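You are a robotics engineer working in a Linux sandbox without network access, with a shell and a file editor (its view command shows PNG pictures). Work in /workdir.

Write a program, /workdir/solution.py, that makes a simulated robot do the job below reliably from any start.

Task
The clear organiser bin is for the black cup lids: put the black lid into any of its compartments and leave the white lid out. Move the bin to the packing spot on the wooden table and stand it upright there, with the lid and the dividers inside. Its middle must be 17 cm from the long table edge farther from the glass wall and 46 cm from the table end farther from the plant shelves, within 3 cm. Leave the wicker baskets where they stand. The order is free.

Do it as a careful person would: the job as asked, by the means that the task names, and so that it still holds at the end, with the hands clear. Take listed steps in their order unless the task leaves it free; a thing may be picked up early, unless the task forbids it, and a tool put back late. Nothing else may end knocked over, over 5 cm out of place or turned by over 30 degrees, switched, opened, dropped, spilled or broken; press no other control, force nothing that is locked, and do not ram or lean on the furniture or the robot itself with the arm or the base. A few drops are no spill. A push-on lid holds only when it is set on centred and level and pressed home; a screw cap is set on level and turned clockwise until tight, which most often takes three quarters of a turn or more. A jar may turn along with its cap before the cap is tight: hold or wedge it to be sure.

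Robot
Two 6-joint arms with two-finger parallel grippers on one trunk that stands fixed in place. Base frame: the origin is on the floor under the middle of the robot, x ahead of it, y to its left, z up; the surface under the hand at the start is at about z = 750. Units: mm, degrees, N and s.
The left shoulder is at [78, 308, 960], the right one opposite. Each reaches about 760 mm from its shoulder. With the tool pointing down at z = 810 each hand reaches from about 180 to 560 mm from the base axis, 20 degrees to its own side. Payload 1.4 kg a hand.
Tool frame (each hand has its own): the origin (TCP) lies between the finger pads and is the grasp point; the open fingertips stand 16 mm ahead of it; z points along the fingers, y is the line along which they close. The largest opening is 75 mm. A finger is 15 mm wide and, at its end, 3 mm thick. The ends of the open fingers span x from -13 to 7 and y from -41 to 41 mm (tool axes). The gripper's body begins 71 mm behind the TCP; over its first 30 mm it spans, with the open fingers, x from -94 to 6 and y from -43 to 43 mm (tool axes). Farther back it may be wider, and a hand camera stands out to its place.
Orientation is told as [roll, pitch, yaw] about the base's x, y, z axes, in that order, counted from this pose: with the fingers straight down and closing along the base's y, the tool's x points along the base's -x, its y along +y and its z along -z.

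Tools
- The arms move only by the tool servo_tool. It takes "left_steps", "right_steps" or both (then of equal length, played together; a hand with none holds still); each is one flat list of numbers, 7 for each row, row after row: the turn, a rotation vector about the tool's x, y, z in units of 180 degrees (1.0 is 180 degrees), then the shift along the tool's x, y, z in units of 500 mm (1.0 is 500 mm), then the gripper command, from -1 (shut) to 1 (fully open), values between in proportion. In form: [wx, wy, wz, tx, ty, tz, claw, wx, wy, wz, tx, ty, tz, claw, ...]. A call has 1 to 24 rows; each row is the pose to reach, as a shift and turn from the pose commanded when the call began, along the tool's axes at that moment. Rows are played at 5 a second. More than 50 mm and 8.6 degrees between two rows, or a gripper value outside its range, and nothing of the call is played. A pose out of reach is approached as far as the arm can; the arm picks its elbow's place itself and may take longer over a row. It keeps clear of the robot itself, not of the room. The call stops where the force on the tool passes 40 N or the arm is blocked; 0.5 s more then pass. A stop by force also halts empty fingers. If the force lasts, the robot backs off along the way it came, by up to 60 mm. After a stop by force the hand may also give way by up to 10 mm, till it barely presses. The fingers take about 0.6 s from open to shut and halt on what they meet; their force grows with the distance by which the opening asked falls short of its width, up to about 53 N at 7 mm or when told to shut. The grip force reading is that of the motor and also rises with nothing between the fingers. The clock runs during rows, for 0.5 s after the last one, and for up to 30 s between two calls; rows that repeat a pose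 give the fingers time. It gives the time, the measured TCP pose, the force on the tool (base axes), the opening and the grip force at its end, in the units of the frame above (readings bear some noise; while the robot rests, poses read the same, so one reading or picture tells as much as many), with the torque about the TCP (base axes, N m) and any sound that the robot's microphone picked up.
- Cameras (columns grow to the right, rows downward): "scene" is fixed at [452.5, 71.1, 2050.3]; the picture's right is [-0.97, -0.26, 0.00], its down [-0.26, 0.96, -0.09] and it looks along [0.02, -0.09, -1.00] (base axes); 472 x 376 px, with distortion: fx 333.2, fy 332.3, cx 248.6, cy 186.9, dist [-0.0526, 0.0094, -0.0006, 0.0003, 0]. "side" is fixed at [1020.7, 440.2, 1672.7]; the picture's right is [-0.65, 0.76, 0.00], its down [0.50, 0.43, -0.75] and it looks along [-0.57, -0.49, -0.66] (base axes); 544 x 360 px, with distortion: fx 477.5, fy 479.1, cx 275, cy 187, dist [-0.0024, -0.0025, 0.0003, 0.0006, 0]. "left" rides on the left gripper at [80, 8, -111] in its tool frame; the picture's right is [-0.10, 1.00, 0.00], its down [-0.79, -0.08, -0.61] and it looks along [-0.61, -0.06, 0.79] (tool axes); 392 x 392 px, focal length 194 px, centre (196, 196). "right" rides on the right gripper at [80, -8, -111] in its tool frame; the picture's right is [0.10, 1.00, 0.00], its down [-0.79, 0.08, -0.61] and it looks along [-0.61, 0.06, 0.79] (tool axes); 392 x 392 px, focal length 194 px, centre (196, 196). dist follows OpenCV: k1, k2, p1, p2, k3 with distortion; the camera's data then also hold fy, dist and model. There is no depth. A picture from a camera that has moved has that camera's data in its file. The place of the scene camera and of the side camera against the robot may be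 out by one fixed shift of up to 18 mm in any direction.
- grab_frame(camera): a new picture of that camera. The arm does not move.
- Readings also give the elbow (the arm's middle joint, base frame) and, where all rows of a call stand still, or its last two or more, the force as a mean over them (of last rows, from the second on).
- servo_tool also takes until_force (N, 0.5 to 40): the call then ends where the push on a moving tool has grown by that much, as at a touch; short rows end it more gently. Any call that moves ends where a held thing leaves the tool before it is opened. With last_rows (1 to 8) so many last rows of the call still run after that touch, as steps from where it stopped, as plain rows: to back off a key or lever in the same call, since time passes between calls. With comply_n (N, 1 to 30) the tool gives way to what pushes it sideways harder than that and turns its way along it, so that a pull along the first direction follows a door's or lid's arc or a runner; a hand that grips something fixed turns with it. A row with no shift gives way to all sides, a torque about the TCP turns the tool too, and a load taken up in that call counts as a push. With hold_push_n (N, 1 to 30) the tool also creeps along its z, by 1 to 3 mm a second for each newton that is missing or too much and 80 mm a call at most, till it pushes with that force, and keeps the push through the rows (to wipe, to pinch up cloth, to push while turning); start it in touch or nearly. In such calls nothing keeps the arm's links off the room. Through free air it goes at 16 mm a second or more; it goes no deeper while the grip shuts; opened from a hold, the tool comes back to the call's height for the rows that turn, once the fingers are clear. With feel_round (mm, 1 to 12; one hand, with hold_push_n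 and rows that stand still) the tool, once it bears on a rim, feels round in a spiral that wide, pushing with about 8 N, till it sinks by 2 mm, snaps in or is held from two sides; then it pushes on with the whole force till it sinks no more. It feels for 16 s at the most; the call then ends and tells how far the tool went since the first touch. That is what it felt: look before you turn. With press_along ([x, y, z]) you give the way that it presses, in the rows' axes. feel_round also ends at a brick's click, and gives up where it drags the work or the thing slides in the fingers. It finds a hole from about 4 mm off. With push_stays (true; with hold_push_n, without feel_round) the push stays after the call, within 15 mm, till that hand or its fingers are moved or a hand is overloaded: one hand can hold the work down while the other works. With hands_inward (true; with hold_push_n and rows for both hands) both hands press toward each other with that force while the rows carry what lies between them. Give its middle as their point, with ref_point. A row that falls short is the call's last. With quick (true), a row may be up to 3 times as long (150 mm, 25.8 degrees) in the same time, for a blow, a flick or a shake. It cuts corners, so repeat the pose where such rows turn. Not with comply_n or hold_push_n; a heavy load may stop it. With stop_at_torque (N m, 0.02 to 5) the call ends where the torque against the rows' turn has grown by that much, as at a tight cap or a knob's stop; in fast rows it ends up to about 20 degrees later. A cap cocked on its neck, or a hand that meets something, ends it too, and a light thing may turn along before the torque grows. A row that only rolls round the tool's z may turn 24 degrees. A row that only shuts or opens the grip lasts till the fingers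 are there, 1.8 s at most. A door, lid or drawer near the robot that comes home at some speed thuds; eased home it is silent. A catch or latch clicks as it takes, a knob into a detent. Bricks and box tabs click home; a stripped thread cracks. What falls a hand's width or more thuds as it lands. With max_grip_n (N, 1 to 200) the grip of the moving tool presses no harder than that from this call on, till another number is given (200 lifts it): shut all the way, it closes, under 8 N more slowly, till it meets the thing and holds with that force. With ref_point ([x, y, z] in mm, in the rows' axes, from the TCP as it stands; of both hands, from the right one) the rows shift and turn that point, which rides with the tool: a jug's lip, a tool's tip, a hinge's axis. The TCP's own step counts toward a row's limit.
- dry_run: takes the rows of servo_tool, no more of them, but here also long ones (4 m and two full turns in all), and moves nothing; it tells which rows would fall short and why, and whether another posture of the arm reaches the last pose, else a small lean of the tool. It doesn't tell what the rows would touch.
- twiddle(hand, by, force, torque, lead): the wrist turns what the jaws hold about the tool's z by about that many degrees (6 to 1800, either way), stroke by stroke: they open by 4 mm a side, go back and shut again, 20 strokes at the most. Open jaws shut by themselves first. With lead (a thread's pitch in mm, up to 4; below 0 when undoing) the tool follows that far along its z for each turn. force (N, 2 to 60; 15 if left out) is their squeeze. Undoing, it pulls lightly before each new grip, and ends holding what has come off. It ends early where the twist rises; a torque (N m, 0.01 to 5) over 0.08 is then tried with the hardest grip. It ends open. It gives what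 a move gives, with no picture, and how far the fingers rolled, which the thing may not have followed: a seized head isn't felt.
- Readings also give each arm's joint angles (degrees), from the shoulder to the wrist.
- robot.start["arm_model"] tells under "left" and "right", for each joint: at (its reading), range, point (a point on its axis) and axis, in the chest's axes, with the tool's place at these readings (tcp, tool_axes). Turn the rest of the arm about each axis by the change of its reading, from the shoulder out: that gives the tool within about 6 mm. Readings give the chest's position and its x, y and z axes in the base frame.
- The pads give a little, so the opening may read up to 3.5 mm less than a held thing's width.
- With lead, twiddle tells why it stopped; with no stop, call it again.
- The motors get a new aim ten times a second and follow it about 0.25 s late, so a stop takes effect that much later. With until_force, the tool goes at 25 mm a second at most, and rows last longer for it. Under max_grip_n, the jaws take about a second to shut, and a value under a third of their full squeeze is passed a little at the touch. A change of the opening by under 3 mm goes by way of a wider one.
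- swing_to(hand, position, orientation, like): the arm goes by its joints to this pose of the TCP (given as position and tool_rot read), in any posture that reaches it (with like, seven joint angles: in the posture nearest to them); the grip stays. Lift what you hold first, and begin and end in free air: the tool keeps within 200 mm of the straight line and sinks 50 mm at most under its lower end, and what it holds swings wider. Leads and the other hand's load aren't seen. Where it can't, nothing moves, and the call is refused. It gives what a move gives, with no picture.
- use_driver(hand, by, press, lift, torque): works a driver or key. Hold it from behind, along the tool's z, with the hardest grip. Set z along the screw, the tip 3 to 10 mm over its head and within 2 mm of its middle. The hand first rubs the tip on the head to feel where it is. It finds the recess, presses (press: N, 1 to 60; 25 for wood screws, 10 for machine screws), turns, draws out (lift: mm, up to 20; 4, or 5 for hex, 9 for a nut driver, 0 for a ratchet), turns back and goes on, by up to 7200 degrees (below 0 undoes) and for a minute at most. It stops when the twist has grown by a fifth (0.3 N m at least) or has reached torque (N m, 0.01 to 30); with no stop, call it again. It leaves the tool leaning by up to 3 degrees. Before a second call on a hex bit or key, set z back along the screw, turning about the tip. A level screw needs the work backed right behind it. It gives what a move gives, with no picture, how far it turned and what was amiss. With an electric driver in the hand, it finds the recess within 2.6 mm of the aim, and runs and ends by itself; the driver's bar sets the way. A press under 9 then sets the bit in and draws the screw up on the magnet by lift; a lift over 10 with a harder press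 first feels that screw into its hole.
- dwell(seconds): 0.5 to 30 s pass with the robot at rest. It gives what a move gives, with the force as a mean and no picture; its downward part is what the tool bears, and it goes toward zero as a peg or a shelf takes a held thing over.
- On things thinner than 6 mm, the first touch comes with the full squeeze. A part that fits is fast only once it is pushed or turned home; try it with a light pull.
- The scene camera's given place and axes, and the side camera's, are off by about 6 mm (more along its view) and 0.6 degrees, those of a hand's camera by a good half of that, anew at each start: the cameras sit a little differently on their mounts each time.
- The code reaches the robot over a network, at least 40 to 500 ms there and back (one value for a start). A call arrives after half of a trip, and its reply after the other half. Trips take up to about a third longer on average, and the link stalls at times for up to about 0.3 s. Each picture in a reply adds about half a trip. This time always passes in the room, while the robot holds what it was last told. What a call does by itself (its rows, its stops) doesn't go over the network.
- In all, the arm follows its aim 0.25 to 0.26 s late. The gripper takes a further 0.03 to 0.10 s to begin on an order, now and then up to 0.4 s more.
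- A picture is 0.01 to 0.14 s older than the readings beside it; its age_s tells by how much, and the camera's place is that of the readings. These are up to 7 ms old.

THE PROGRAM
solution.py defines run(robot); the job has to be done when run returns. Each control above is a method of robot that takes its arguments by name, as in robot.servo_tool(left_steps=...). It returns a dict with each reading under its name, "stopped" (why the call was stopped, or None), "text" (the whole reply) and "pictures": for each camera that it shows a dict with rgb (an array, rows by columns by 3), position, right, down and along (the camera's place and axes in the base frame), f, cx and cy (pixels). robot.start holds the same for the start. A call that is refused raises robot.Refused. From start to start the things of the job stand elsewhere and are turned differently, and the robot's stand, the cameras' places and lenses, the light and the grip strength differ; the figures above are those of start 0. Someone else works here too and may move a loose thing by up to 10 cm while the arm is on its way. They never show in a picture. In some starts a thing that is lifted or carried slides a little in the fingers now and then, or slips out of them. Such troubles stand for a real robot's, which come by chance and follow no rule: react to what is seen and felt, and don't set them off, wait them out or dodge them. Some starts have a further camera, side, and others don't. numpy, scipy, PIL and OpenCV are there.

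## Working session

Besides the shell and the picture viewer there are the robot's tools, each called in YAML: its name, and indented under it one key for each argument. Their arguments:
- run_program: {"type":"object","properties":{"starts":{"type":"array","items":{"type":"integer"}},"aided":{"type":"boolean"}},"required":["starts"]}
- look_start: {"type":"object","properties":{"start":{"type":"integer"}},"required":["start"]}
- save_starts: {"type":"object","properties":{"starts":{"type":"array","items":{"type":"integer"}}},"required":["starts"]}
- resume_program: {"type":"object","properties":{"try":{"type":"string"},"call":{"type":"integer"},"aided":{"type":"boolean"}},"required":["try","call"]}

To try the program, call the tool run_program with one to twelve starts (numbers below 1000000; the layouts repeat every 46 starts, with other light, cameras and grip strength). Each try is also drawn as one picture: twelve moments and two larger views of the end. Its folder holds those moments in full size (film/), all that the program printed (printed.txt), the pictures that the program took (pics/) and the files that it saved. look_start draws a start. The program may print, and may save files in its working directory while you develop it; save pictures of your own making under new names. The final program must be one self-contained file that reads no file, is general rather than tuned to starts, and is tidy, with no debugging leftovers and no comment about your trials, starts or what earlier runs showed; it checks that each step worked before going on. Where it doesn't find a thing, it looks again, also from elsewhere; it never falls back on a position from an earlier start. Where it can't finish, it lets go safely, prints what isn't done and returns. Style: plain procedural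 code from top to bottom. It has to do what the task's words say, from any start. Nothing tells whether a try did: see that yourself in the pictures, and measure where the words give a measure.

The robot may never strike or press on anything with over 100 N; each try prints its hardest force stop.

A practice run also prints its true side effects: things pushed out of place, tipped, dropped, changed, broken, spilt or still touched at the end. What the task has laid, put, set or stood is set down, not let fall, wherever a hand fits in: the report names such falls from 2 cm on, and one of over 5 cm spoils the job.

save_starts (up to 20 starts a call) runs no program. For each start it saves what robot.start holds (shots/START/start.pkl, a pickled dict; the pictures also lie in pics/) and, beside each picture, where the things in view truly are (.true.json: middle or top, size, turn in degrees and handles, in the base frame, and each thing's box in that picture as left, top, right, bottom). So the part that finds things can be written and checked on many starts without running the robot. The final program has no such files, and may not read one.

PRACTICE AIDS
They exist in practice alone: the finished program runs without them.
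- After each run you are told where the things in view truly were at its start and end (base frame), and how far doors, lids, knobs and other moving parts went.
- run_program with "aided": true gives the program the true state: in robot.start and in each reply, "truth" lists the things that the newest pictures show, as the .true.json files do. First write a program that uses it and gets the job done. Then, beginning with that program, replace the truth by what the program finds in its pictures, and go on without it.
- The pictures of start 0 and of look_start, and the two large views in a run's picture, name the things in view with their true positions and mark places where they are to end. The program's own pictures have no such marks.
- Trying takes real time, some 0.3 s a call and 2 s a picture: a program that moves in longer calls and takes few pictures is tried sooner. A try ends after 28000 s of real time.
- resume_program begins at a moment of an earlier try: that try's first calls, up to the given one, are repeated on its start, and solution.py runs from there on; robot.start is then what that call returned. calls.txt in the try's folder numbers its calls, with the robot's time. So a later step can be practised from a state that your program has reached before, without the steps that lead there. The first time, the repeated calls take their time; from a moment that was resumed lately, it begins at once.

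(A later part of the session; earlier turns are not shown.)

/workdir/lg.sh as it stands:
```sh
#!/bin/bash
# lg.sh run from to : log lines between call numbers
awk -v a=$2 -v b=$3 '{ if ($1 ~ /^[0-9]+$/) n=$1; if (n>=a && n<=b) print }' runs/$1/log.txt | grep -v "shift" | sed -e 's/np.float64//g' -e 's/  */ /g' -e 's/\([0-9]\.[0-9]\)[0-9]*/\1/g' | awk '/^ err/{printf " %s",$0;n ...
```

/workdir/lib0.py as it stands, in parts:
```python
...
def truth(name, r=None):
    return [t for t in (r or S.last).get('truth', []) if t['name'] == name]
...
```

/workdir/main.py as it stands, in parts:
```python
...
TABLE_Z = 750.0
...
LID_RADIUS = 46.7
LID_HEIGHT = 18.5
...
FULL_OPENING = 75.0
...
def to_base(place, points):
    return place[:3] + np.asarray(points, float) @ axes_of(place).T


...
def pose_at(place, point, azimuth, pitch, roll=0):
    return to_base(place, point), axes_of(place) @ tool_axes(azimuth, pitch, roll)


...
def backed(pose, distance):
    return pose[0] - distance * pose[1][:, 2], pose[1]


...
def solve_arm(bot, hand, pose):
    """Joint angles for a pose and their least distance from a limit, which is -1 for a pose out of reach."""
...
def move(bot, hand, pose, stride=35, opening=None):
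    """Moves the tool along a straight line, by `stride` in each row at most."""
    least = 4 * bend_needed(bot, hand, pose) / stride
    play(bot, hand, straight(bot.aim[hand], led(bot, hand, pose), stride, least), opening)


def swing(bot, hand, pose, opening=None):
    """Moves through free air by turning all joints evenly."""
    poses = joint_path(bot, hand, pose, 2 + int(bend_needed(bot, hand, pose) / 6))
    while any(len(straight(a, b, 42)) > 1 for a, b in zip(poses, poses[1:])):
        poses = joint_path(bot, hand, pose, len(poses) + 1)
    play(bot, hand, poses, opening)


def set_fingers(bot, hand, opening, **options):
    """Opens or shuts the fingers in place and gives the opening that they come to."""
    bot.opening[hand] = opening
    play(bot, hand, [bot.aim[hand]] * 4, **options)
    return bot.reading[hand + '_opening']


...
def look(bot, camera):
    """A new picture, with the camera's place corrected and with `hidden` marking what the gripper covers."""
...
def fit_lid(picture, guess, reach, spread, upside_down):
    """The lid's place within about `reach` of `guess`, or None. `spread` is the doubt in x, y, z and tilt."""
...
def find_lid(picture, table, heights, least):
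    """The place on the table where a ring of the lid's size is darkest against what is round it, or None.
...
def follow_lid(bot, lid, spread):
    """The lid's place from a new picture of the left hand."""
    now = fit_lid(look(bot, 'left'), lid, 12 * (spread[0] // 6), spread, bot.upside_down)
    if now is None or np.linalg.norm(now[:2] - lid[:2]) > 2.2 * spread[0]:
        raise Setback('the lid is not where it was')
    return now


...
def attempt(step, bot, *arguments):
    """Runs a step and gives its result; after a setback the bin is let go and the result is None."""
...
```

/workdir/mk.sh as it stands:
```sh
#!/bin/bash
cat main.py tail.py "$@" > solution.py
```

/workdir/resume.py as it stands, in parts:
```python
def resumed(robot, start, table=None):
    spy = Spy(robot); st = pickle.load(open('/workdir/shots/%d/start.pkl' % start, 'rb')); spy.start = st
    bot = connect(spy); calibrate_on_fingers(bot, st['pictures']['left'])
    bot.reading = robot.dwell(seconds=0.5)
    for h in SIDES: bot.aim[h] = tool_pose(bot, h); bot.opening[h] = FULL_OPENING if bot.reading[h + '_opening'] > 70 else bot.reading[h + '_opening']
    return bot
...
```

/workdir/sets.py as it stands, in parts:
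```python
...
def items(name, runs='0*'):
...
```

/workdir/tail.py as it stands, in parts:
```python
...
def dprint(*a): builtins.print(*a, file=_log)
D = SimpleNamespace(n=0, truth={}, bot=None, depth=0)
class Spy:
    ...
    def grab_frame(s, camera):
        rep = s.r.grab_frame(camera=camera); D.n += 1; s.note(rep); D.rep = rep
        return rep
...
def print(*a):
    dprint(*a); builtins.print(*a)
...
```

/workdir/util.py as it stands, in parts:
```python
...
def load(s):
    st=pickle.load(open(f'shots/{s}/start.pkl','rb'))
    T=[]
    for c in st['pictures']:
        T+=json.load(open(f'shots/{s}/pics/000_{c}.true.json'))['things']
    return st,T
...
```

```bash
cd /workdir; ls runs/074_start1012
cat > chk.py <<'EOF'
import sys, numpy as np
# rows: start, table top xy, table yaw, bin xy, bin yaw, lid xyz
def check(rows):
    for s, top, tyaw, b, byaw, lid in rows:
        goal = np.array(top) + ((-270, -250) if tyaw == -90 else (-14, -368))
        a = np.radians(byaw + 90); R = np.array([[np.cos(a), -np.sin(a)], [np.sin(a), np.cos(a)]])
        loc = (np.array(lid[:2]) - b) @ R
        print(s, 'bin off %.1f mm' % np.linalg.norm(goal - b), 'lid in bin axes', loc.round(), 'z', lid[2],
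              'OK' if np.linalg.norm(goal - b) < 30 and abs(loc[0]) < 115 and abs(loc[1]) < 190 and lid[2] < 810 else 'FAIL')
EOF
python - <<'EOF'
from chk import check
check([(1012,(620,100),-90,(351,-149),-91,(288,-18,763)),(1013,(474,474),-45,(458,101),-46,(323,146,763)),
(1014,(670,50),-90,(401,-196),-89,(337,-74,763)),(1015,(720,0),-90,(448,-252),-88,(380,-125,763)),
(1016,(670,100),-90,(399,-156),-91,(332,-23,763)),(1017,(720,0),-90,(450,-249),-88,(379,-122,763)),
(1018,(438,509),-45,(414,142),-47,(283,184,763)),(1019,(620,50),-90,(348,-200),-90,(281,-85,763)),
(1020,(720,50),-90,(450,-200),-92,(388,-66,763)),(1021,(403,544),-45,(388,178),-57,(332,140,763)),
(1022,(720,50),-90,(449,-196),-89,(382,-69,763)),(1023,(670,0),-90,(401,-248),-90,(333,-122,763))])
EOF
```

```text
calls.txt
film
film.png
pics
printed.txt
solution.py
1012 bin off 1.4 mm lid in bin axes [-65. 130.] z 763 OK
1013 bin off 5.4 mm lid in bin axes [-66. 126.] z 763 OK
1014 bin off 4.1 mm lid in bin axes [-62. 123.] z 763 OK
1015 bin off 2.8 mm lid in bin axes [-64. 129.] z 763 OK
1016 bin off 6.1 mm lid in bin axes [-69. 132.] z 763 OK
1017 bin off 1.0 mm lid in bin axes [-67. 129.] z 763 OK
1018 bin off 10.0 mm lid in bin axes [-67. 120.] z 763 OK
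1019 bin off 2.0 mm lid in bin axes [-67. 115.] z 763 OK
1020 bin off 0.0 mm lid in bin axes [-67. 132.] z 763 OK
1021 bin off 2.2 mm lid in bin axes [-68.  -1.] z 763 OK
1022 bin off 4.1 mm lid in bin axes [-65. 128.] z 763 OK
1023 bin off 2.2 mm lid in bin axes [-68. 126.] z 763 OK
```

View /workdir/runs/074_start1021/film.png

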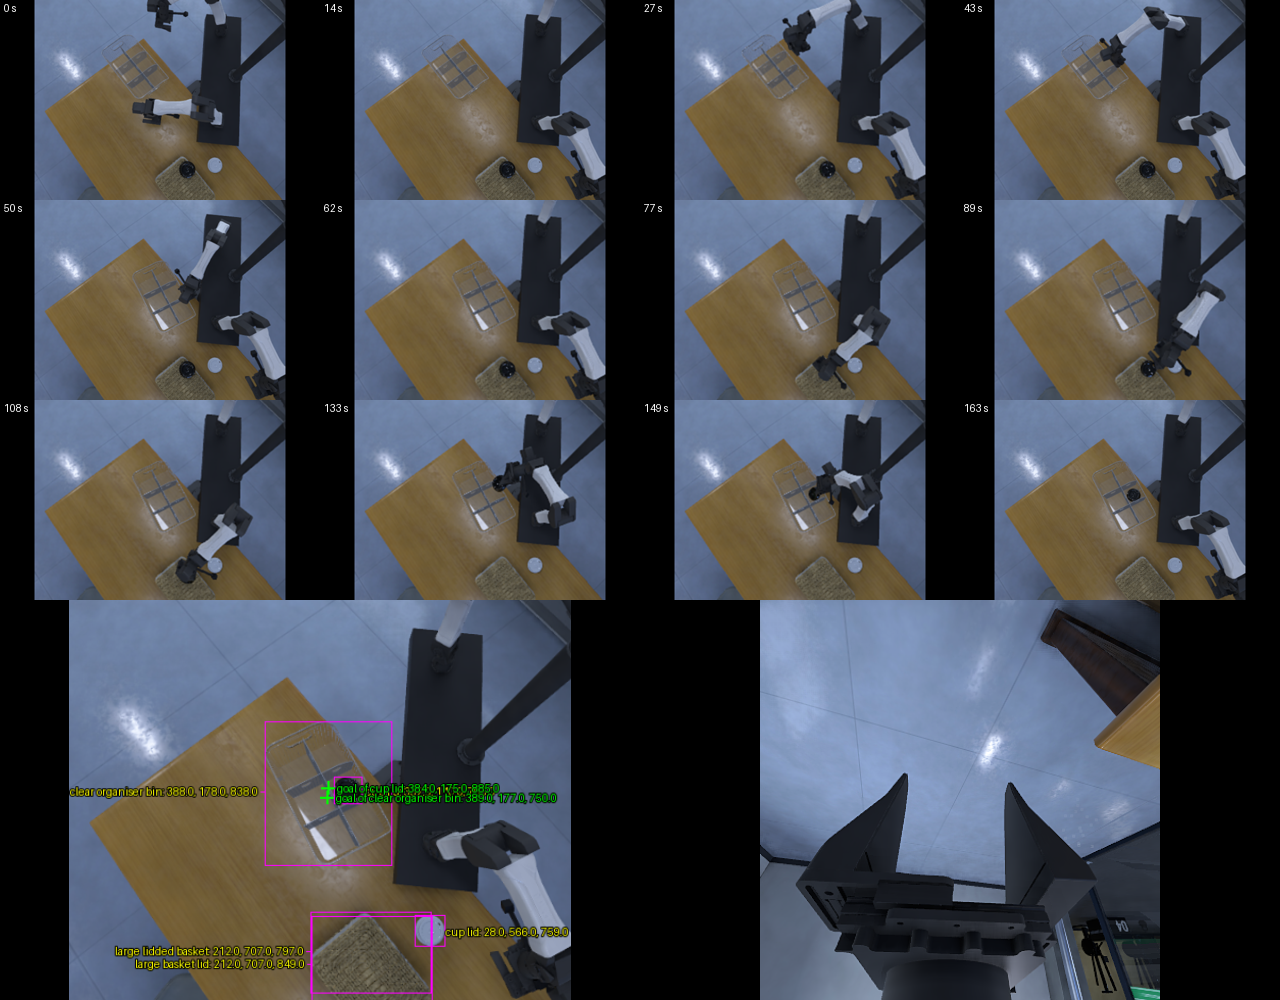

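```bash
cd /workdir; ls; grep -il "chord" *.py; cat resume.py; cat z2c.py; cat z2.py; cat runs/073_start582/printed.txt; ./lg.sh 073_start582 60 90 | cut -c1-200
```

```text
bin_best.pkl
bin_best2.pkl
bin_cases.pkl
chk.py
dbg.py
dev.py
e1.py
e2.py
e3.py
e4.py
e5.py
edge_cases.pkl
lg.sh
lib0.py
main.py
main_v1.py
main_v10.py
main_v11.py
main_v12.py
main_v2.py
main_v3.py
main_v4.py
main_v5.py
main_v6.py
main_v7.py
main_v8.py
main_v9.py
mk.sh
mont.py
o.txt
pics
rec.py
resume.py
runs
sets.py
shots
show.py
showg.py
solution.py
start0
summ.py
swings.pkl
t1.py
t10.py
t11.py
t12.py
t13.py
t14.py
t15.py
t16.py
t17.py
t18.py
t19.py
t2.py
t20.py
t21.py
t22.py
t23.py
t24.py
t3.py
t30.py
t31.py
t32.py
t33.py
t34.py
t35.py
t36.py
t37.py
t38.py
t39.py
t4.py
t40.py
t41.py
t42.py
t43.py
t44.py
t5.py
t50.py
t51.py
t52.py
t53.py
t54.py
t55.py
t56.py
t57.py
t6.py
t60.py
t61.py
t62.py
t63.py
t64.py
t65.py
t66.py
t67.py
t7.py
t70.py
t71.py
t72.py
t73.py
t74.py
t75.py
t76.py
t77.py
t78.py
t79.py
t8.py
t80.py
t81.py
t82.py
t83.py
t84.py
t85.py
t86.py
t87.py
t9.py
t90.py
t91.py
t92.py
t93.py
t94.py
t95.py
t96.py
tail.py
tb.py
util.py
v
vis0.py
vis1.py
x1.py
x2.py
x3.py
x4.py
x5.py
x6.py
x7.py
x8.py
x9.py
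xc.py
y1.py
y2.py
y3.py
y4.py
y5.py
z1.py
z2.py
z2c.py
z3.py
zoom.py

def resumed(robot, start, table=None):
    spy = Spy(robot); st = pickle.load(open('/workdir/shots/%d/start.pkl' % start, 'rb')); spy.start = st
    bot = connect(spy); calibrate_on_fingers(bot, st['pictures']['left'])
    bot.reading = robot.dwell(seconds=0.5)
    for h in SIDES: bot.aim[h] = tool_pose(bot, h); bot.opening[h] = FULL_OPENING if bot.reading[h + '_opening'] > 70 else bot.reading[h + '_opening']
    return bot
def resync(bot, hand, pose):
    like = np.insert(solve_arm(bot, hand, pose)[0], 2, 0)
    bot.reading = bot.robot.swing_to(hand=hand, position=pose[0].tolist(), orientation=Rotation.from_matrix(pose[1] @ TOOL_DOWN).as_euler('xyz', degrees=True).tolist(), like=like.tolist())
    bot.aim[hand] = pose; D.n += 1
    p = tool_pose(bot, hand); dprint('resync err', p[0] - pose[0], turn_vector(p[1] @ pose[1].T))
TABLE=[283.,-720.5,750.,0.,0.,-0.8]; SEQ=[(-18,50),(0,50),(-18,55),(0,50)]; START=557; WHITE=[470,383,759]

def pull(bot, lid, way, azimuth, pitch):
    swing(bot, 'left', press_pose(lid, azimuth, pitch, -50, 35), 0)
    lid = follow_lid(bot, lid, (12, 12, 12, 2.5))
    for along, height in ((-24, 12), (-24, -5), (-24 - way, -5), (-24 - way, 35)):
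        move(bot, 'left', press_pose(lid, azimuth, pitch, along, height), 8)
    return np.r_[to_base(lid, yawed(azimuth) @ [-way, 0, 0]), lid[3:]]
def run(robot):
    bot = resumed(robot, START); D.truth['white'] = dict(centre=WHITE)
    table = np.array(TABLE); bot.table_yaw = table[5]
    lid = np.array([690, 179.5, 853, 0, 0, -0.1])
    for slant in SEQ:
        lid, behind = inspect_lid(bot, table, lid); dprint('SLANT', slant)
        lid = pull(bot, lid, 25, *slant)
    inspect_lid(bot, table, lid)
Setback: the left hand stopped: stopped in row 4 (left hand): the held thing left the tool; the commanded pose is now the measured one
Setback: the lid lies on the table, where no finger gets under it
Setback: the lid lies on the table, where no finger gets under it
Setback: the lid lies on the table, where no finger gets under it
Setback: the lid lies on the table, where no finger gets under it
Setback: the lid lies on the table, where no finger gets under it
Setback: the lid lies on the table, where no finger gets under it
Setback: the lid lies on the table, where no finger gets under it
Setback: the lid lies on the table, where no finger gets under it
Setback: the lid lies on the table, where no finger gets under it
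Not done: the black lid is not in the bin

 60 105s move left 4 p [578.3, 222.2, 892.1] F [-3.6, 1.7, 1.7] open 75.0 0.0 q [ 20 35 124 -49 112 -79]   err [-0.2 -0. 3.4] [-0.3 -0.3 0.1]
 61 108s pinch_lid left 10 p [578.0, 222.3, 896.0] F [-0.5, -0.2, -3.9] open 28.3 0.1 q [ 20 34 123 -47 112 -79] 
 62 110s set_fingers left 4 p [581.2, 221.4, 902.0] F [1.1, -1.5, -1.9] open 17.8 29.7 q [ 20 34 123 -47 112 -80] 
 64 114s deepen_grip left 10 p [621.7, 227.8, 935.7] F [-9.5, 1.7, -1.5] open 17.4 28.6 q [ 14 42 65 41 97 -74] 
 65 115s set_fingers left 4 p [621.9, 227.4, 935.7] F [-3.8, 0.9, -0.6] open 24.4 0.1 q [ 14 42 65 41 97 -74] 
 66 117s move left 3 p [628.1, 225.8, 930.6] F [-2.3, 0.4, 0.9] open 24.4 0.1 q [ 14 44 63 41 97 -74]   err [ 1.6 -0.5 5.3] [-0.2 -0.6 -0.2]
 67 119s set_fingers left 4 p [628.8, 225.4, 930.1] F [-6.0, 1.4, -0.3] open 16.3 30.6 q [ 14 44 63 41 97 -74] 
 68 122s deepen_grip left 10 p [596.5, 220.9, 906.1] F [1.7, -0.2, 3.4] open 16.3 29.4 q [ 19 35 120 -47 110 -80] 
 69 123s move left 4 p [596.3, 221.0, 929.6] F [-0.7, 0.6, 0.0] open 16.3 28.8 q [ 19 31 119 -42 110 -80]   err [-0.2 0.1 -6.5] [ 0.2 0.5 -0. ]
 70 choose_compartment (128, -20)
 71 reach a place above the things [ 596.3 221. 1020. ] pitch 17 az 3
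 72 126s move left 4 p [594.8, 222.2, 1012.7] F [-0.7, 1.1, 0.1] open 0.1 18.5 q [ 19 20 112 -23 110 -80] stopped in row 4 (left hand): the held thing left the tool; the commanded pose is now the meas
Setback: the left hand stopped: stopped in row 4 (left hand): the held thing left the tool; the commanded pose is now the measured one
 73 132s swing left 24 p [157.8, 597.4, 1008.7] F [3.1, 1.8, 0.6] open 72.1 0.1 q [-71 4 94 66 91 -3] 
 74 134s swing left 1 p [138.6, 588.1, 1017.0] F [-0.2, -3.1, -3.2] open 75.0 0.1 q [-74 2 93 70 90 0]   err [ 1.1 -1.9 -3. ] [-0.4 0.6 -0.4]
 75 swing_to left [ 0.2 -1.7 -2.6]
 TRUE black [511.0, 223.0, 759.0] yaw -70.0 tilt 180 [750.0, 769.0]
 76 fit_bin [ 436.7 -191.5 752.5 0. 0.1 -1.1]
 76 find_lid [498.5 240.4 750. 0. 0. 0.1]
 77 reach a view of the lid [418.5 240.3 991.6] pitch 60 az 0
 78 144s swing left 24 p [418.8, 239.6, 989.1] F [2.8, 0.0, 2.4] open 75.0 0.0 q [ 21 -2 111 43 100 -71]   err [ 0.3 -0.7 -2.5] [-0.3 0.4 0.6]
 79 find_lid [522.5 216.4 765. 0. 0. 0.1]
 79 fit_lid [523.4 214.5 766.1 1.6 1. 0.1]
Setback: the lid lies on the table, where no finger gets under it
 80 152s swing left 24 p [136.2, 590.2, 1018.6] F [0.5, -1.3, -1.8] open 75.0 0.1 q [-75 2 93 70 90 0]   err [-1.3 0.2 -1.4] [ 0.1 0.2 -0.3]
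 81 swing_to left [-1.4 -0.2 -1.5]
 82 fit_bin [ 436.6 -191.5 752.6 0. 0. -1.1]
 82 find_lid [498.5 240.4 750. 0. 0. 0.1]
 83 reach a view of the lid [418.5 240.3 991.6] pitch 60 az 0
 84 162s swing left 24 p [417.4, 241.4, 988.3] F [0.4, 0.1, -0.2] open 75.0 0.2 q [ 20 -2 112 43 100 -72]   err [-1.1 1.1 -3.3] [-0.1 0.7 0.4]
 85 find_lid [522.5 216.4 765. 0. 0. 0.1]
 85 fit_lid [522.5 215. 769.4 0.9 0.1 0.1]
Setback: the lid lies on the table, where no finger gets under it
 86 170s swing left 24 p [136.2, 590.2, 1018.2] F [0.4, -1.0, -1.2] open 75.0 0.1 q [-75 2 93 70 90 0]   err [-1.3 0.2 -1.8] [ 0.3 0.4 -0.2]
 87 swing_to left [-1.3 -0.9 -1. ]
 88 fit_bin [ 436.7 -191.5 752.5 0. 0.1 -1.1]
 88 find_lid [498.5 240.4 750. 0. 0. 0.1]
 89 reach a view of the lid [418.5 240.3 991.6] pitch 60 az 0
 90 180s swing left 24 p [419.2, 240.4, 988.9] F [4.5, -1.0, 0.8] open 75.0 0.0 q [ 20 -2 111 43 100 -72]   err [ 0.7 0.1 -2.7] [-0.3 0.5 0.3]
```

save_starts:
  starts: [582]

```text
shots/582: start.pkl, pics/000_scene.true.json, pics/000_right.true.json, pics/000_left.true.json, pics/000_side.true.json
```

```bash
cd /workdir; for f in e1 e2 e3 e4 e5 rec; do echo "=== $f"; head -c 1800 $f.py; done; ls runs | cut -c1-3 | uniq -c | tr '\n' ' '; sed -n 70,80p runs/073_start582/calls.txt | cut -c1-150
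```

```text
=== e1

def run(robot):
    bot = connect(Spy(robot))
    for h in SIDES: rise(bot, h)
    park(bot, 'right')
    L = np.array([430., 70, 930]); ax = tool_axes(-45, 15, -32)
    swing(bot, 'left', (L + [0, 0, 60], ax), 18)
    move(bot, 'left', (L, ax))
    mid = L + ax @ [-35, 0, -35]
    m = bot.mount['right']
    for view_az, view_pitch, dist in ((45, 50, 230), (45, 62, 240), (65, 55, 240), (45, 50, 200)):
        R = tool_axes(view_az, view_pitch, 0)
        d = R @ (m['along'] - 0.35 * m['down']); d /= np.linalg.norm(d)
        p = mid - dist * d - R @ m['position']
        dprint(p, solve_arm(bot, 'right', (p, R)))
        if reachable(bot, 'right', [(p, R)]):
            swing(bot, 'right', (p + [-10, -10, 10], R)); move(bot, 'right', (p, R)); look(bot, 'right')
    look(bot, 'left')
=== e2
def black(r):
    return [t for t in truth('cup lid', r) if abs(t['centre'][1] - 331) > 3 or t['centre'][2] > 765][0]
def look(x0):
    r = grab('left'); o = fit_lid(r['pictures']['left'], x0)
    try: t = black(r); print('   lid', np.round(o[0], 1), o[1:3], 'true', t['centre'], t['tilt'])
    except IndexError: print('   lid', np.round(o[0], 1), o[1:3])
    return o[0]
def exact(h, p, R, **kw):
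    move(h, p, R, say=False, **kw); move(h, p, R, **kw)
def run(robot):
    init(robot)
    move('left', [384, 457, 960], tool(0, 80))
    L = np.array([524, 266, 850, 0, 0.])
    for pitch, hh, off, push, F in [(60, 9.5, 24, 6, 10), (60, 2, 34, 8, 10), (80, 9.5, 24, 6, 10), (40, 6, 30, 8, 10)]:
        print('TRIAL', pitch, hh, off, push, F)
        R = tool(0, pitch)
        low = R @ [6, 0, 16]; far = R @ [-4, 0, 16]
        def at(L, off, hh): return np.array([L[0] - off - far[0], L[1], L[2] + hh - low[2]])
        move('left', at(L, off + 10, hh + 45), R, grip=1)
        t = black(grab('side'))['centre']
        L = look([t[0] + 4, t[1] - 4, t[2] - 12, 0, 0])
        exact('left', at(L, off + 8, hh + 15), R)
        L = look(L)
        exact('left', at(L, off + 4, hh), R, speed=8)
        exact('left', at(L, off - push, hh), R, speed=4)
        look(L)
        p, Rc = pose('left')
        move('left', p, Rc, grip=-1, hold=5, max_grip_n=F)
        look(L)
        move('left', p + [0, 0, 30], Rc, speed=10)
        look(L + [0, 0, 30, 0, 0]); print(black(grab('side')))
        move('left', p + [0, 0, 2], Rc, speed=10)
        move('left', pose('left')[0], Rc, grip=1, hold=3)
        move('left', p + [-10, 0, 40], Rc)
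=== e3
def run(robot):
    init(robot); rng = np.random.default_rng(1); log = []
    for h, sgn in (('left', 1), ('right', -1)):
        m = robot.start['arm_model'][h]
        C = list(pose(h)); qc = np.array(m['at'])[J]
        def goq(q, hold=0):
            nonlocal qc
            n = int(max(1, np.ceil(np.abs(q - qc).max() / 4))); flat = []
            for k in list(range(1, n + 1)) + [n] * hold:
                p, R = fk(m, qc + (q - qc) * k / n)[:2]
                flat += [*(Rot.from_matrix(C[1].T @ R).as_rotvec() / np.pi), *(C[1].T @ (p - C[0]) / 500), 1]
            r = robot.servo_tool(**{h + '_steps': [float(x) for x in flat]}); C[:] = p, R; qc = q.copy()
            log.append((h, q.copy(), np.array(r[h + '_joint angles'])[J], p, R, r))
            if r['stopped']: print(r['stopped'])
        for p, R in [([330, sgn * 330, 960], tool(0, 60)), ([420, sgn * 280, 1000], tool(0, 25, 90)), ([480, sgn * 200, 1030], tool(-15 * sgn, 55, 60))]:
            q0, e, mg = ik(m, np.array(p, float), R, qc); print(e, mg)
            goq(q0)
            for i in range(16):
                goq(q0 + rng.normal(0, 1, 6) * [1, 1, 1, 1.5, 2, 2] * (1.5 if i < 9 else 0.6), hold=3 * (i % 4 == 3))
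            r = robot.dwell(seconds=3); log.append((h, qc.copy(), np.array(r[h + '_joint angles'])[J], C[0], C[1], r))
    pickle.dump((robot.start['arm_model'], log), open('log.pkl', 'wb'))
=== e4
def black():
    ts = [t for t in truth('cup lid') if np.linalg.norm(np.array(t['centre']) - S.white) > 3]
    return ts[0] if ts else None
def look(x0):
    p = grab('left'); x, g, s = fit_lid(p, x0, hand_mask(p, *pose('left'), S.r['left_opening']))
    t = black(); print('   lid', x.round(1), g.sum(), s.sum(), 'true', t and (t['centre'], t['tilt']))
    return x
def run(robot):
    init(robot); S.last = robot.start; h = 'left'
    lids = [np.array(t['centre']) for t in truth('cup lid')]
    S.white = min(lids, key=lambda c: c[2]); c = max(lids, key=lambda c: c[2])
    B = np.array(truth('clear organiser bin')[0]['centre'])
    x, g, s = fit_fingers(robot.start['pictures'][h], *pose(h), 1); S.shift[h] = x; print(x, g.mean())
    pitch, pp = {550: (25, 60), 538: (35, 75), 555: (48, 68)}[int(B[0])]
    print('PITCH', pitch, pp)
    p, R = pose('right'); move('right', [300, -400, 1000], tool(-15, 80))
    L = np.array([c[0], c[1], 853, 0, 0.])
    def at(L, r, dz=0, w=22):
        R = turn([L[3], L[4], 0]); T = tool(0, pitch, 90); z = T[:, 2]; n = np.cross(z, [0, 1, 0])
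        tip = np.array([-46.7 + r, 0, -max(r, 0) * np.tan(np.radians(pitch)) + dz])
        return L[:3] + R @ (tip - 16 * z + w / 2 * n + 1 * T[:, 0]), R @ T
    p, R = at(L, -35, 20)
    move(h, pose(h)[0] + [0, 0, 40], pose(h)[1])
    move(h, p + [0, 0, 30], R, grip=0.5)
    move(h, p, R)
    L = look(L)
    exact(h, *at(L, -8, -5), speed=15)
    L = look(L)
    exact(h, *at(L, 13), speed=6)
    look(L); grab('side')
    grip(h, 0, hold=5, max_grip_n=20)
    look(L); grab('side')
    p, R = pose(h)
    move(h, p + [-5, 0, 50], R, speed=10)
    grab(h); grab('side'); print(black())
    T = tool(0, pp, 90); z = T[:, 2]
    foot = np.array([B[0] - 5 - 118 + 94 * np.cos(np.radians(pp)) + 35, B[1] + 120, 754=== e5
def binpose():
    t = truth('clear organiser bin')[0]; return np.array(t['centre']), t['yaw'] + 90, t['tilt']
def run(robot):
    init(robot); S.last = robot.start
    B, az, _ = binpose(); A = Rz(az); ex, ey = A[:, 0], A[:, 1]
    c = max([np.array(t['centre']) for t in truth('cup lid')], key=lambda c: c[2])
    o = c * [1, 1, 0] - 340 * ex - 880 * ey
    for h in ('left', 'right'):
        p, R = pose(h); move(h, [p[0], p[1], 1000], tool(0, 80))
    for h, s in (('left', 1), ('right', -1)):
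        a = az + 75 * s
        travel(h, Rz(a) @ [300, 0, 1020] + [60, 300 * s, 0], tool(a, 75))
    grab('scene'); grab('side'); grab('left'); grab('right')
    h = 'right'
    by = (B - o) @ ey
    for x, y, z, pitch, g in ((60, by * .6, 1120, 65, -1), (60, by * .6, 1120, 65, 1), (100, by * .6, 1200, 55, 1)):
        travel(h, o + A @ [x, y, z], tool(az, pitch), g)
        grab(h)
    G = o + 170 * ex + 460 * ey; B0 = B * [1, 1, 0]
    best = []
    for roll in (90, -90):
        for off in (0, -110, 110):
            r = [ik(S.M[h], cc - 120 * ex + off * ey + [0, 0, z], tool(az, 84, roll), joints(h), 80) for cc in (B0, G) for z in (840, 930)]
            best.append((min(mg if e < 1 else -1 for q, e, mg in r) - abs(off) * .1, roll, off))
    print(best); _, roll, off = max(best); T = tool(az, 84, roll)
    w = B0 - 120 * ex + off * ey
    travel(h, w + [0, 0, 980], tool(az, 75, roll), 0.6); grab(h)
    move(h, w + [0, 0, 920], T); grab(h)
    move(h, w + [0, 0, 838], T, speed=15); grab(h); grab('side'); print(binpose())
    grip(h, 0, hold=5, max_grip_n=200); grab(h); grab('side'); print(binpose())
    p, R = pose(h)
    for k in (.33, .66, 1):
        move(h, p + (G - B0) * k, R, speed=15); grab('scene'); print(binpose(), G)
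    grab(h); grab('side')
    grip(h, 40); grab('si=== rec

def steps(bot, hand, poses, openings):
    """The argument that gives servo_tool or dry_run one row for each pose."""
    (position, axes), rotation, rows = bot.aim[hand], np.zeros(3), []
    for pose, opening in zip(poses, openings):
        short = turn_vector(axes.T @ pose[1])
        ways = short, short - 360 * short / max(np.linalg.norm(short), 90)
        rotation = min(ways, key=lambda way: np.linalg.norm(way - rotation))
        rows += [*rotation / 180, *(pose[0] - position) @ axes / 500, 2 * opening / FULL_OPENING - 1]
    return {hand + '_steps': np.array(rows).tolist()}

def top_pose(lid, heading, height):
    return backed(pose_at(np.r_[lid[:5], heading], [0, 0, LID_HEIGHT + height], 0, 58, 90), FINGERTIP)

def see_lid_on_table(bot, table, lid):
    views = [backed(pose_at(lid, [0, 0, 0], azimuth, pitch, 90), distance)
             for pitch, distance in ((60, 230), (50, 260)) for azimuth in (-40, -20, 0, -60)]
    swing(bot, 'left', first_reachable(bot, 'left', views, 'a view of the lid'), FULL_OPENING)
    picture = look(bot, 'left')
    lid = find_lid(picture, table, TABLE_Z + np.arange(-30, 31, 15), 0.75)
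    return fit_lid(picture, lid, 12, (20, 20, 20, 3), False)

def lever_pose(lid, lean, pitch, opening, ahead, az=0, z=5):
    rim = np.array([LID_RADIUS + ahead, 0, 0]) + turn([0, lean, 0]) @ [-2 * LID_RADIUS, 0, z]
    return pose_at(lid, rim - tool_axes(az, pitch, 90) @ [2, opening / 2 + 2, FINGERTIP], az, pitch, 90)
      1 002       1 004       1 005       2 006       3 007       4 008       4 009       4 010       1 011       1 012       1 013       6 014       1 015       8 016       1 017       1 018       1 019       1 020       6 021       1 022       1 023      12 024      12 025       6 026       6 027       3 028       8 029       1 030       8 031      11 032       4 036       1 038       1 039      12 040      12 041       4 042      12 043      10 044       1 045      12 046      12 047       1 049       1 050       1 051       1 052       7 053       1 054       1 055       1 056       1 057       1 058       1 059       1 060      12 061      12 062       1 064      12 065      12 066      12 067      12 068       1 070       1 071       1 072      12 073      12 074 70 123.5 s dry_run
71 123.9 s dry_run
72 126.1 s servo_tool
73 132.2 s servo_tool
74 133.7 s servo_tool
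75 134.7 s swing_to
76 134.9 s grab_frame
77 138.5 s dry_run
78 144.3 s servo_tool
79 144.5 s grab_frame
80 151.5 s servo_tool
```

```bash
cd /workdir; python showg.py 2 2 'runs/073_start582/g076*scene' 'runs/073_start582/g079*left' 2>&1 | tail -3; cat showg.py; ls runs/073_start582 | head -40
```

```text
  File "/workdir/util.py", line 33, in mont
    H=max(i.shape[0] for i in ims);W=max(i.shape[1] for i in ims)
ValueError: max() iterable argument is empty
import sys,glob
from util import *
sc=float(sys.argv[1]); n=int(sys.argv[2]); ims=[]
for pat in sys.argv[3:]:
    for f in sorted(glob.glob('runs/'+pat+'.pkl')):
        im=pickle.load(open(f,'rb'))['pic']['rgb']; im=np.uint8(255*(im/255.)**0.8)
        im=cv2.resize(im,None,fx=sc,fy=sc,interpolation=cv2.INTER_CUBIC)
        cv2.putText(im,f[5:-4],(5,18),0,0.5,(255,255,0),1); ims.append(im)
mont(ims,n,'v/a.png'); print(len(ims))
calls.txt
film
film.png
g005_scene.pkl
g010_scene.pkl
g011_scene.pkl
g014_right.pkl
g018_right.pkl
g021_scene.pkl
g024_scene.pkl
g027_scene.pkl
g035_scene.pkl
g038_left.pkl
g041_left.pkl
g043_left.pkl
g045_left.pkl
g047_left.pkl
g052_left.pkl
g055_left.pkl
g057_left.pkl
g059_left.pkl
g076_scene.pkl
g079_left.pkl
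g082_scene.pkl
g085_left.pkl
g088_scene.pkl
g091_left.pkl
g094_scene.pkl
g097_left.pkl
g100_scene.pkl
g103_left.pkl
g106_scene.pkl
g109_left.pkl
g112_scene.pkl
g115_left.pkl
g118_scene.pkl
g121_left.pkl
g124_scene.pkl
g127_left.pkl
log.txt
```

```bash
cd /workdir; python showg.py 2 2 '073_start582/g076*scene' '073_start582/g079*left'
```

```text
2
```

View /workdir/v/a.png

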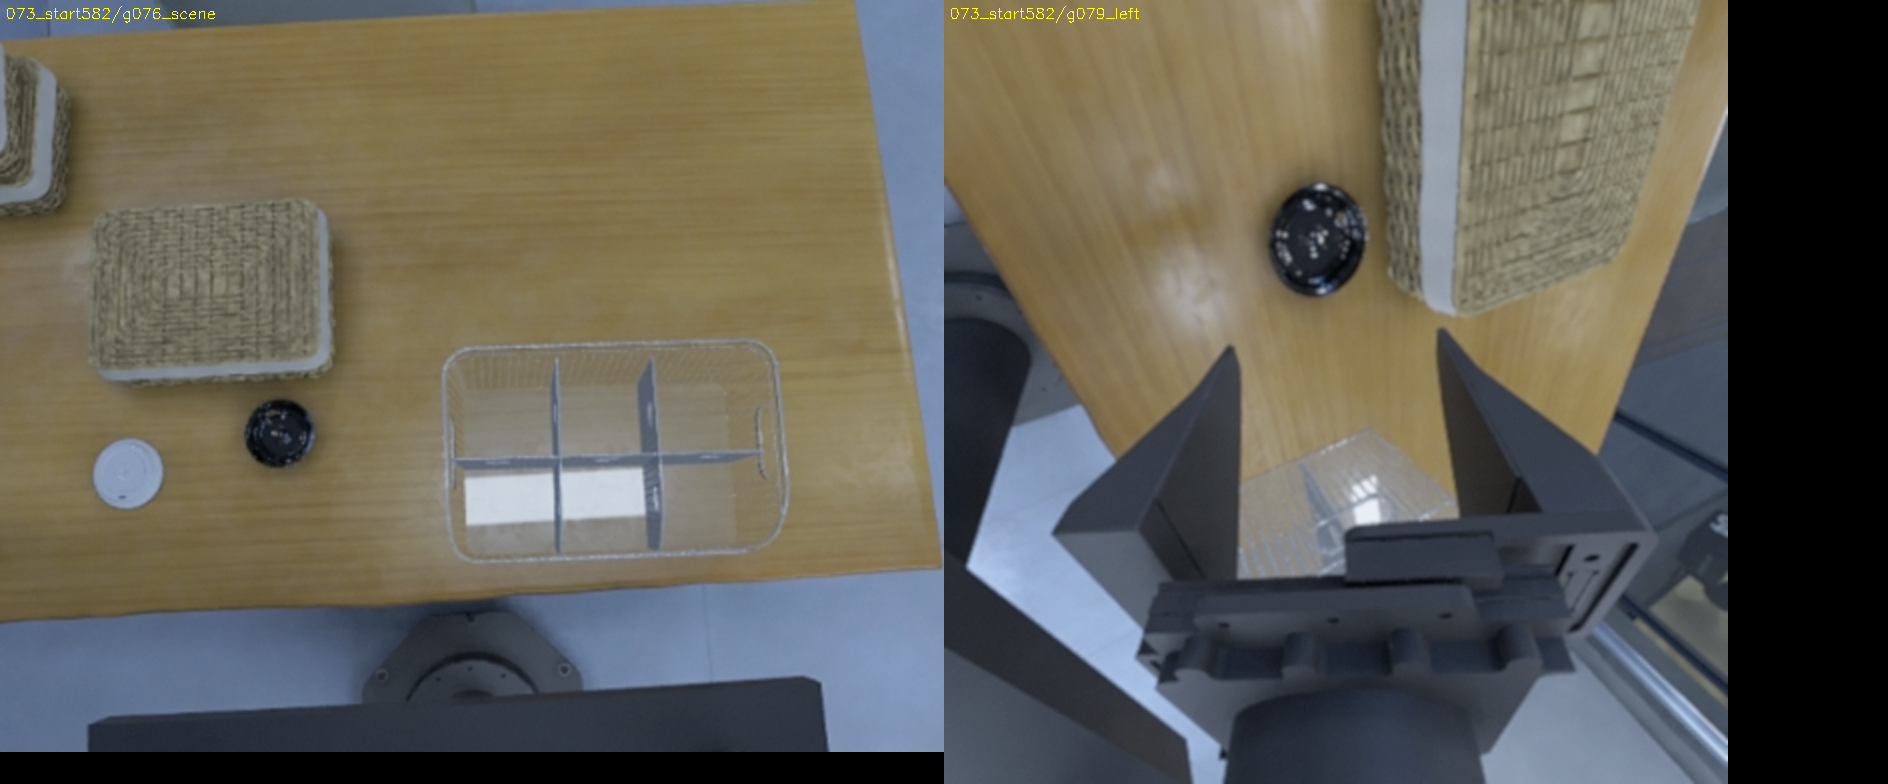

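```bash
cd /workdir; grep -n -E "survey|find_cover_edge|fit_lid|TRUE" runs/073_start582/log.txt | head -40; python - <<'EOF'
import json
for t in json.load(open('shots/582/pics/000_scene.true.json')) if isinstance(json.load(open('shots/582/pics/000_scene.true.json')),list) else json.load(open('shots/582/pics/000_scene.true.json')).items(): print(t)
EOF
grep -l "tilt 180\|tilt 17[0-9]" runs/*/log.txt; grep -l "lies on the table" runs/*/printed.txt
```

```text
1:      TRUE black [620.0, 220.0, 863.0] yaw -90.0 tilt 0 [853.0, 872.0]
2:      TRUE clear organiser bin [706.0, -271.0, 838.0] yaw -90.0 tilt 0 [750.0, 926.0]
3:      TRUE large basket lid [700.0, 300.0, 849.0] yaw -90.0 tilt 0 [845.0, 853.0]
4:      TRUE large lidded basket [700.0, 300.0, 797.0] yaw -90.0 tilt 0 [750.0, 845.0]
22:    10 survey [ 267.4 -647.9  750.     0.     0.     0.1]
40:      TRUE clear organiser bin [713.0, -272.0, 838.0] yaw -90.0 tilt 0 [750.0, 926.0]
43:      TRUE clear organiser bin [460.0, -208.0, 838.0] yaw -91.0 tilt 0 [750.0, 926.0]
46:      TRUE clear organiser bin [448.0, -201.0, 838.0] yaw -91.0 tilt 0 [750.0, 926.0]
65:    38 fit_lid [626.9 217.1 858.9  -0.8   0.4   0.1]
66:    38 find_cover_edge (np.float64(29.0), np.float64(3.0607910988225138))
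69:    41 fit_lid [622.1 218.7 856.5  -1.2   0.    3.1]
72:    43 fit_lid [620.3 218.6 856.   -1.3  -0.2   3.1]
75:    45 fit_lid [619.2 218.6 856.2  -1.2  -0.5   3.1]
78:      TRUE black [611.0, 222.0, 863.0] yaw -89.0 tilt 0 [853.0, 872.0]
79:    47 fit_lid [609.7 217.7 856.2  -1.1  -0.4   3.1]
87:      TRUE black [606.0, 222.0, 863.0] yaw -89.0 tilt 0 [853.0, 872.0]
90:    52 fit_lid [612.  218.  858.1  -0.8   0.    0.1]
91:    52 find_cover_edge (np.float64(13.0), np.float64(4.060790944458963))
96:    55 fit_lid [606.1 218.1 862.8  -2.4  -1.3   4.1]
100:    57 fit_lid [602.4 220.5 863.6  -3.1  -1.6   4.1]
104:    59 fit_lid [602.5 223.5 863.   -3.   -1.9   4.1]
125:      TRUE black [511.0, 223.0, 759.0] yaw -70.0 tilt 180 [750.0, 769.0]
133:    79 fit_lid [523.4 214.5 766.1   1.6   1.    0.1]
145:    85 fit_lid [522.5 215.  769.4   0.9   0.1   0.1]
157:    91 fit_lid [522.7 214.6 768.8   0.8   0.    0.1]
169:    97 fit_lid [523.5 214.1 766.8   1.6   0.6   0.1]
181:    103 fit_lid [523.1 214.3 767.    1.5   0.6   0.1]
193:    109 fit_lid [523.  214.7 768.5   1.2   0.3   0.1]
205:    115 fit_lid [523.3 214.7 767.4   1.2   0.8   0.1]
217:    121 fit_lid [522.4 214.7 768.4   0.9   0.4   0.1]
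229:    127 fit_lid [523.1 215.  767.3   1.3   0.4   0.1]
('time_s', 0.0)
('things', [{'name': 'cup lid', 'centre': [620.0, 220.0, 863.0], 'size': [94.0, 93.0, 19.0], 'yaw': -90.0, 'tilt': 0, 'foot_top_z': [853.0, 872.0], 'box': [114, 152, 151, 188]}, {'name': 'clear organiser bin', 'centre': [706.0, -271.0, 838.0], 'size': [395.0, 250.0, 176.0], 'yaw': -90.0, 'tilt': 0, 'foot_top_z': [750.0, 926.0], 'handles': [[713.0, -75.0, 910.0], [713.0, -467.0, 910.0]], 'box': [243, 67, 410, 183]}, {'name': 'wooden table', 'top': [720.0, 50.0, 750.0], 'size': [1360.0, 800.0], 'yaw': -90.0}, {'name': 'cup lid', 'centre': [470.0, 432.0, 759.0], 'size': [94.0, 93.0, 19.0], 'yaw': -90.0, 'tilt': 0, 'foot_top_z': [750.0, 769.0]}, {'name': 'large basket lid', 'centre': [700.0, 300.0, 849.0], 'size': [300.0, 220.0, 8.0], 'yaw': -90.0, 'tilt': 0, 'foot_top_z': [845.0, 853.0], 'box': [43, 99, 161, 186]}, {'name': 'long divider', 'centre': [701.0, -271.0, 818.0], 'size': [378.0, 3.0, 128.0], 'yaw': -90.0, 'tilt': 0, 'foot_top_z': [754.0, 882.0], 'box': [249, 121, 398, 145]}, {'name': 'short divider', 'centre': [704.0, -331.0, 818.0], 'size': [236.0, 3.0, 128.0], 'yaw': 0.0, 'tilt': 0, 'foot_top_z': [754.0, 882.0], 'box': [334, 80, 351, 175]}, {'name': 'large lidded basket', 'centre': [700.0, 300.0, 797.0], 'size': [300.0, 220.0, 95.0], 'yaw': -90.0, 'tilt': 0, 'foot_top_z': [750.0, 845.0], 'box': [48, 104, 168, 192]}, {'name': 'short divider', 'centre': [704.0, -211.0, 818.0], 'size': [236.0, 3.0, 128.0], 'yaw': 0.0, 'tilt': 0, 'foot_top_z': [754.0, 882.0], 'box': [292, 82, 304, 177]}])
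runs/014_start0/log.txt
runs/014_start12/log.txt
runs/014_start9/log.txt
runs/016_start12/log.txt
runs/016_start9/log.txt
runs/021_start9/log.txt
runs/025_start12/log.txt
runs/025_start14/log.txt
runs/025_start9/log.txt
runs/026_start13/log.txt
runs/036_start48/log.txt
runs/038_start48/log.txt
runs/039_start48/log.txt
runs/061_start557/log.txt
runs/073_start582/log.txt
runs/073_start695/log.txt
runs/046_start400/printed.txt
runs/073_start582/printed.txt
```

```bash
cd /workdir; cat > w1.py <<'EOF'

def rim_pose(lid, pitch, height):
    return pose_at(lid, [2 - LID_RADIUS, 0, LID_HEIGHT + 2 + height], 0, pitch, 90)

def run(robot):
    bot = resumed(robot, 582); D.truth['white'] = dict(centre=[470, 432, 759])
    table = np.array([267.4, -647.9, 750., 0, 0, 0.1]); bot.table_yaw = table[5]
    bot.lid_source = np.array([612., 218., 858.1, -0.8, 0., 4.06])
    lid = np.array([498.5, 240.4, 853, 0, 0, 0.1])
    swing(bot, 'left', backed(pose_at(lid, [0, 0, 0], 0, 60, 90), 160), FULL_OPENING)
    picture = look(bot, 'left')
    lid = find_lid(picture, table, TABLE_Z + np.arange(-30, 136, 15), 0.75)
    lid = fit_lid(picture, lid, 12, (20, 20, 20, 3), False)
    bot.upside_down = True
    lid = fit_lid(picture, lid - [0, 0, 12, 0, 0, 0], 12, (20, 20, 20, 3), True)
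    pitch = 78
    swing(bot, 'left', rim_pose(lid, pitch, 130), 34)
    for height, doubt in ((60, 12), (22, 6)):
        move(bot, 'left', rim_pose(lid, pitch, height), 15)
        lid = follow_lid(bot, lid, (doubt, doubt, doubt, 2))
    move(bot, 'left', rim_pose(lid, pitch, 0), 6)
    look(bot, 'left')
    set_fingers(bot, 'left', 0, max_grip_n=30)
    look(bot, 'left'); bot.robot.grab_frame(camera='side')
    cover = np.r_[to_base(bot.lid_source, [25, 0, 0]), bot.lid_source[3:]]
    move(bot, 'left', rim_pose(lid, pitch, 150), 20)
    look(bot, 'left'); bot.robot.grab_frame(camera='side')
    dprint([solve_arm(bot, 'left', rim_pose(cover, p, h)) for p in (78, 70, 62) for h in (45, 0)])
    move(bot, 'left', rim_pose(cover, pitch, 40), 20)
    look(bot, 'left')
    move(bot, 'left', rim_pose(cover, pitch, -3), 8)
    look(bot, 'left')
    set_fingers(bot, 'left', 30)
    move(bot, 'left', rim_pose(cover, pitch, 50), 15)
    look(bot, 'left')
    for count in range(4):
        attempt(next_step, bot, table, 15)
        if bot.undone is None: print('Done'); break
EOF
./mk.sh resume.py w1.py
```

```text
(no output)
```

resume_program:
  try: "073_start582"
  call: 76
  aided: true

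```text
start 582: the program crashed; ended at 140 s after 3 calls; force stops 0; side effects: black lid was dropped, not set down; cup lid was let fall 19 cm into its place; picture: runs/076_start582/film.png
truly, at the start (base frame, mm): cup lid middle [620.0, 220.0, 863.0], turned -90.0 degrees; clear organiser bin middle [706.0, -271.0, 838.0], turned -90.0 degrees; wooden table top [720.0, 50.0, 750.0], turned -90.0 degrees; cup lid middle [470.0, 432.0, 759.0], turned -90.0 degrees; large basket lid middle [700.0, 300.0, 849.0], turned -90.0 degrees; long divider middle [701.0, -271.0, 818.0], turned -90.0 degrees; short divider middle [704.0, -331.0, 818.0], turned 0.0 degrees; large lidded basket middle [700.0, 300.0, 797.0], turned -90.0 degrees; short divider middle [704.0, -211.0, 818.0], turned 0.0 degrees
truly, at the end (base frame, mm): cup lid middle [501.0, 375.0, 770.0], turned 95.0 degrees; clear organiser bin middle [448.0, -199.0, 838.0], turned -92.0 degrees; wooden table top [720.0, 50.0, 750.0], turned -90.0 degrees; cup lid middle [468.0, 435.0, 759.0], turned -89.0 degrees; large basket lid middle [700.0, 300.0, 849.0], turned -90.0 degrees; large lidded basket middle [700.0, 300.0, 797.0], turned -90.0 degrees; short divider middle [449.0, -139.0, 818.0], turned -2.0 degrees
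Traceback (most recent call last):
  File "solution.py", line 1186, in run
    lid = fit_lid(picture, lid - [0, 0, 12, 0, 0, 0], 12, (20, 20, 20, 3), True)
                           ~~~~^~~~~~~~~~~~~~~~~~~~~
TypeError: unsupported operand type(s) for -: 'NoneType' and 'list'
```

```bash
cd /workdir; cat runs/076_start582/log.txt; ls runs | tail -4; python showg.py 2 2 '076_start582/g*left'
```

```text
      TRUE clear organiser bin [448.0, -199.0, 838.0] yaw -92.0 tilt 0 [750.0, 926.0]
      TRUE black [468.0, 435.0, 759.0] yaw -89.0 tilt 0 [750.0, 769.0]
    shift [-1.7 -0.2  1.4] 0.96
  1 139s swing left 24 p [418.9, 243.2, 986.2] F [3.7, -0.3, 1.7] open 74.7 0.1 q [ 20  -2 112  42 100 -72]  
        err [ 0.4  2.9 -5.4] [0.4 0.7 0.6]
      TRUE black [501.0, 375.0, 770.0] yaw 95.0 tilt 13 [747.0, 793.0]
      TRUE black [468.0, 435.0, 759.0] yaw -89.0 tilt 0 [750.0, 769.0]
      TRUE large basket lid [700.0, 300.0, 849.0] yaw -90.0 tilt 0 [845.0, 853.0]
      TRUE large lidded basket [700.0, 300.0, 797.0] yaw -90.0 tilt 0 [750.0, 845.0]
    shift [-1.7 -0.2  1.4] 0.96
    2 find_lid None
    2 fit_lid None
074_start1021
074_start1022
074_start1023
076_start582
1
```

View /workdir/v/a.png

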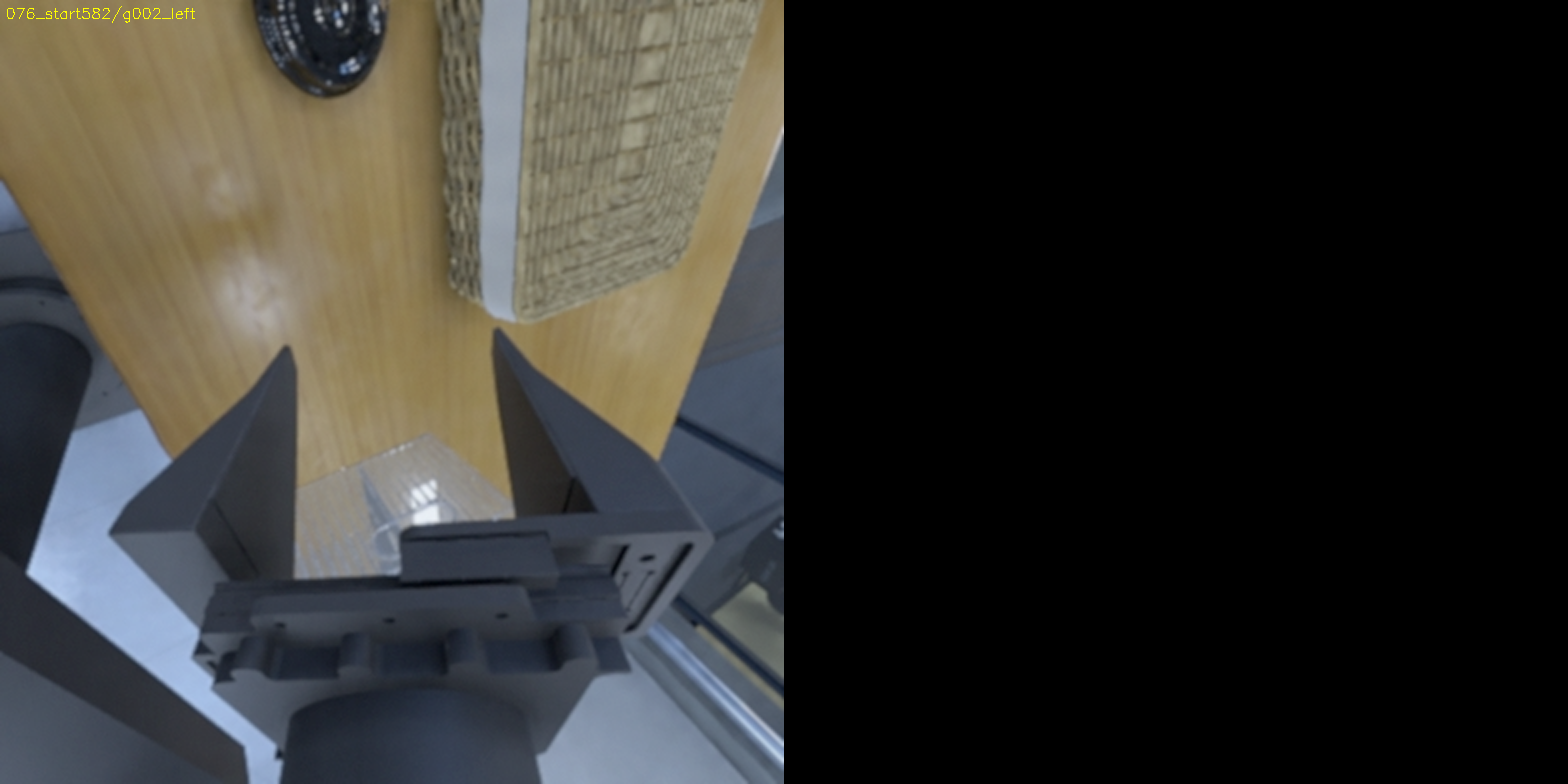

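```bash
cd /workdir; cmp main.py main_v12.py && cp main.py solution.py
```

```text
(no output)
```

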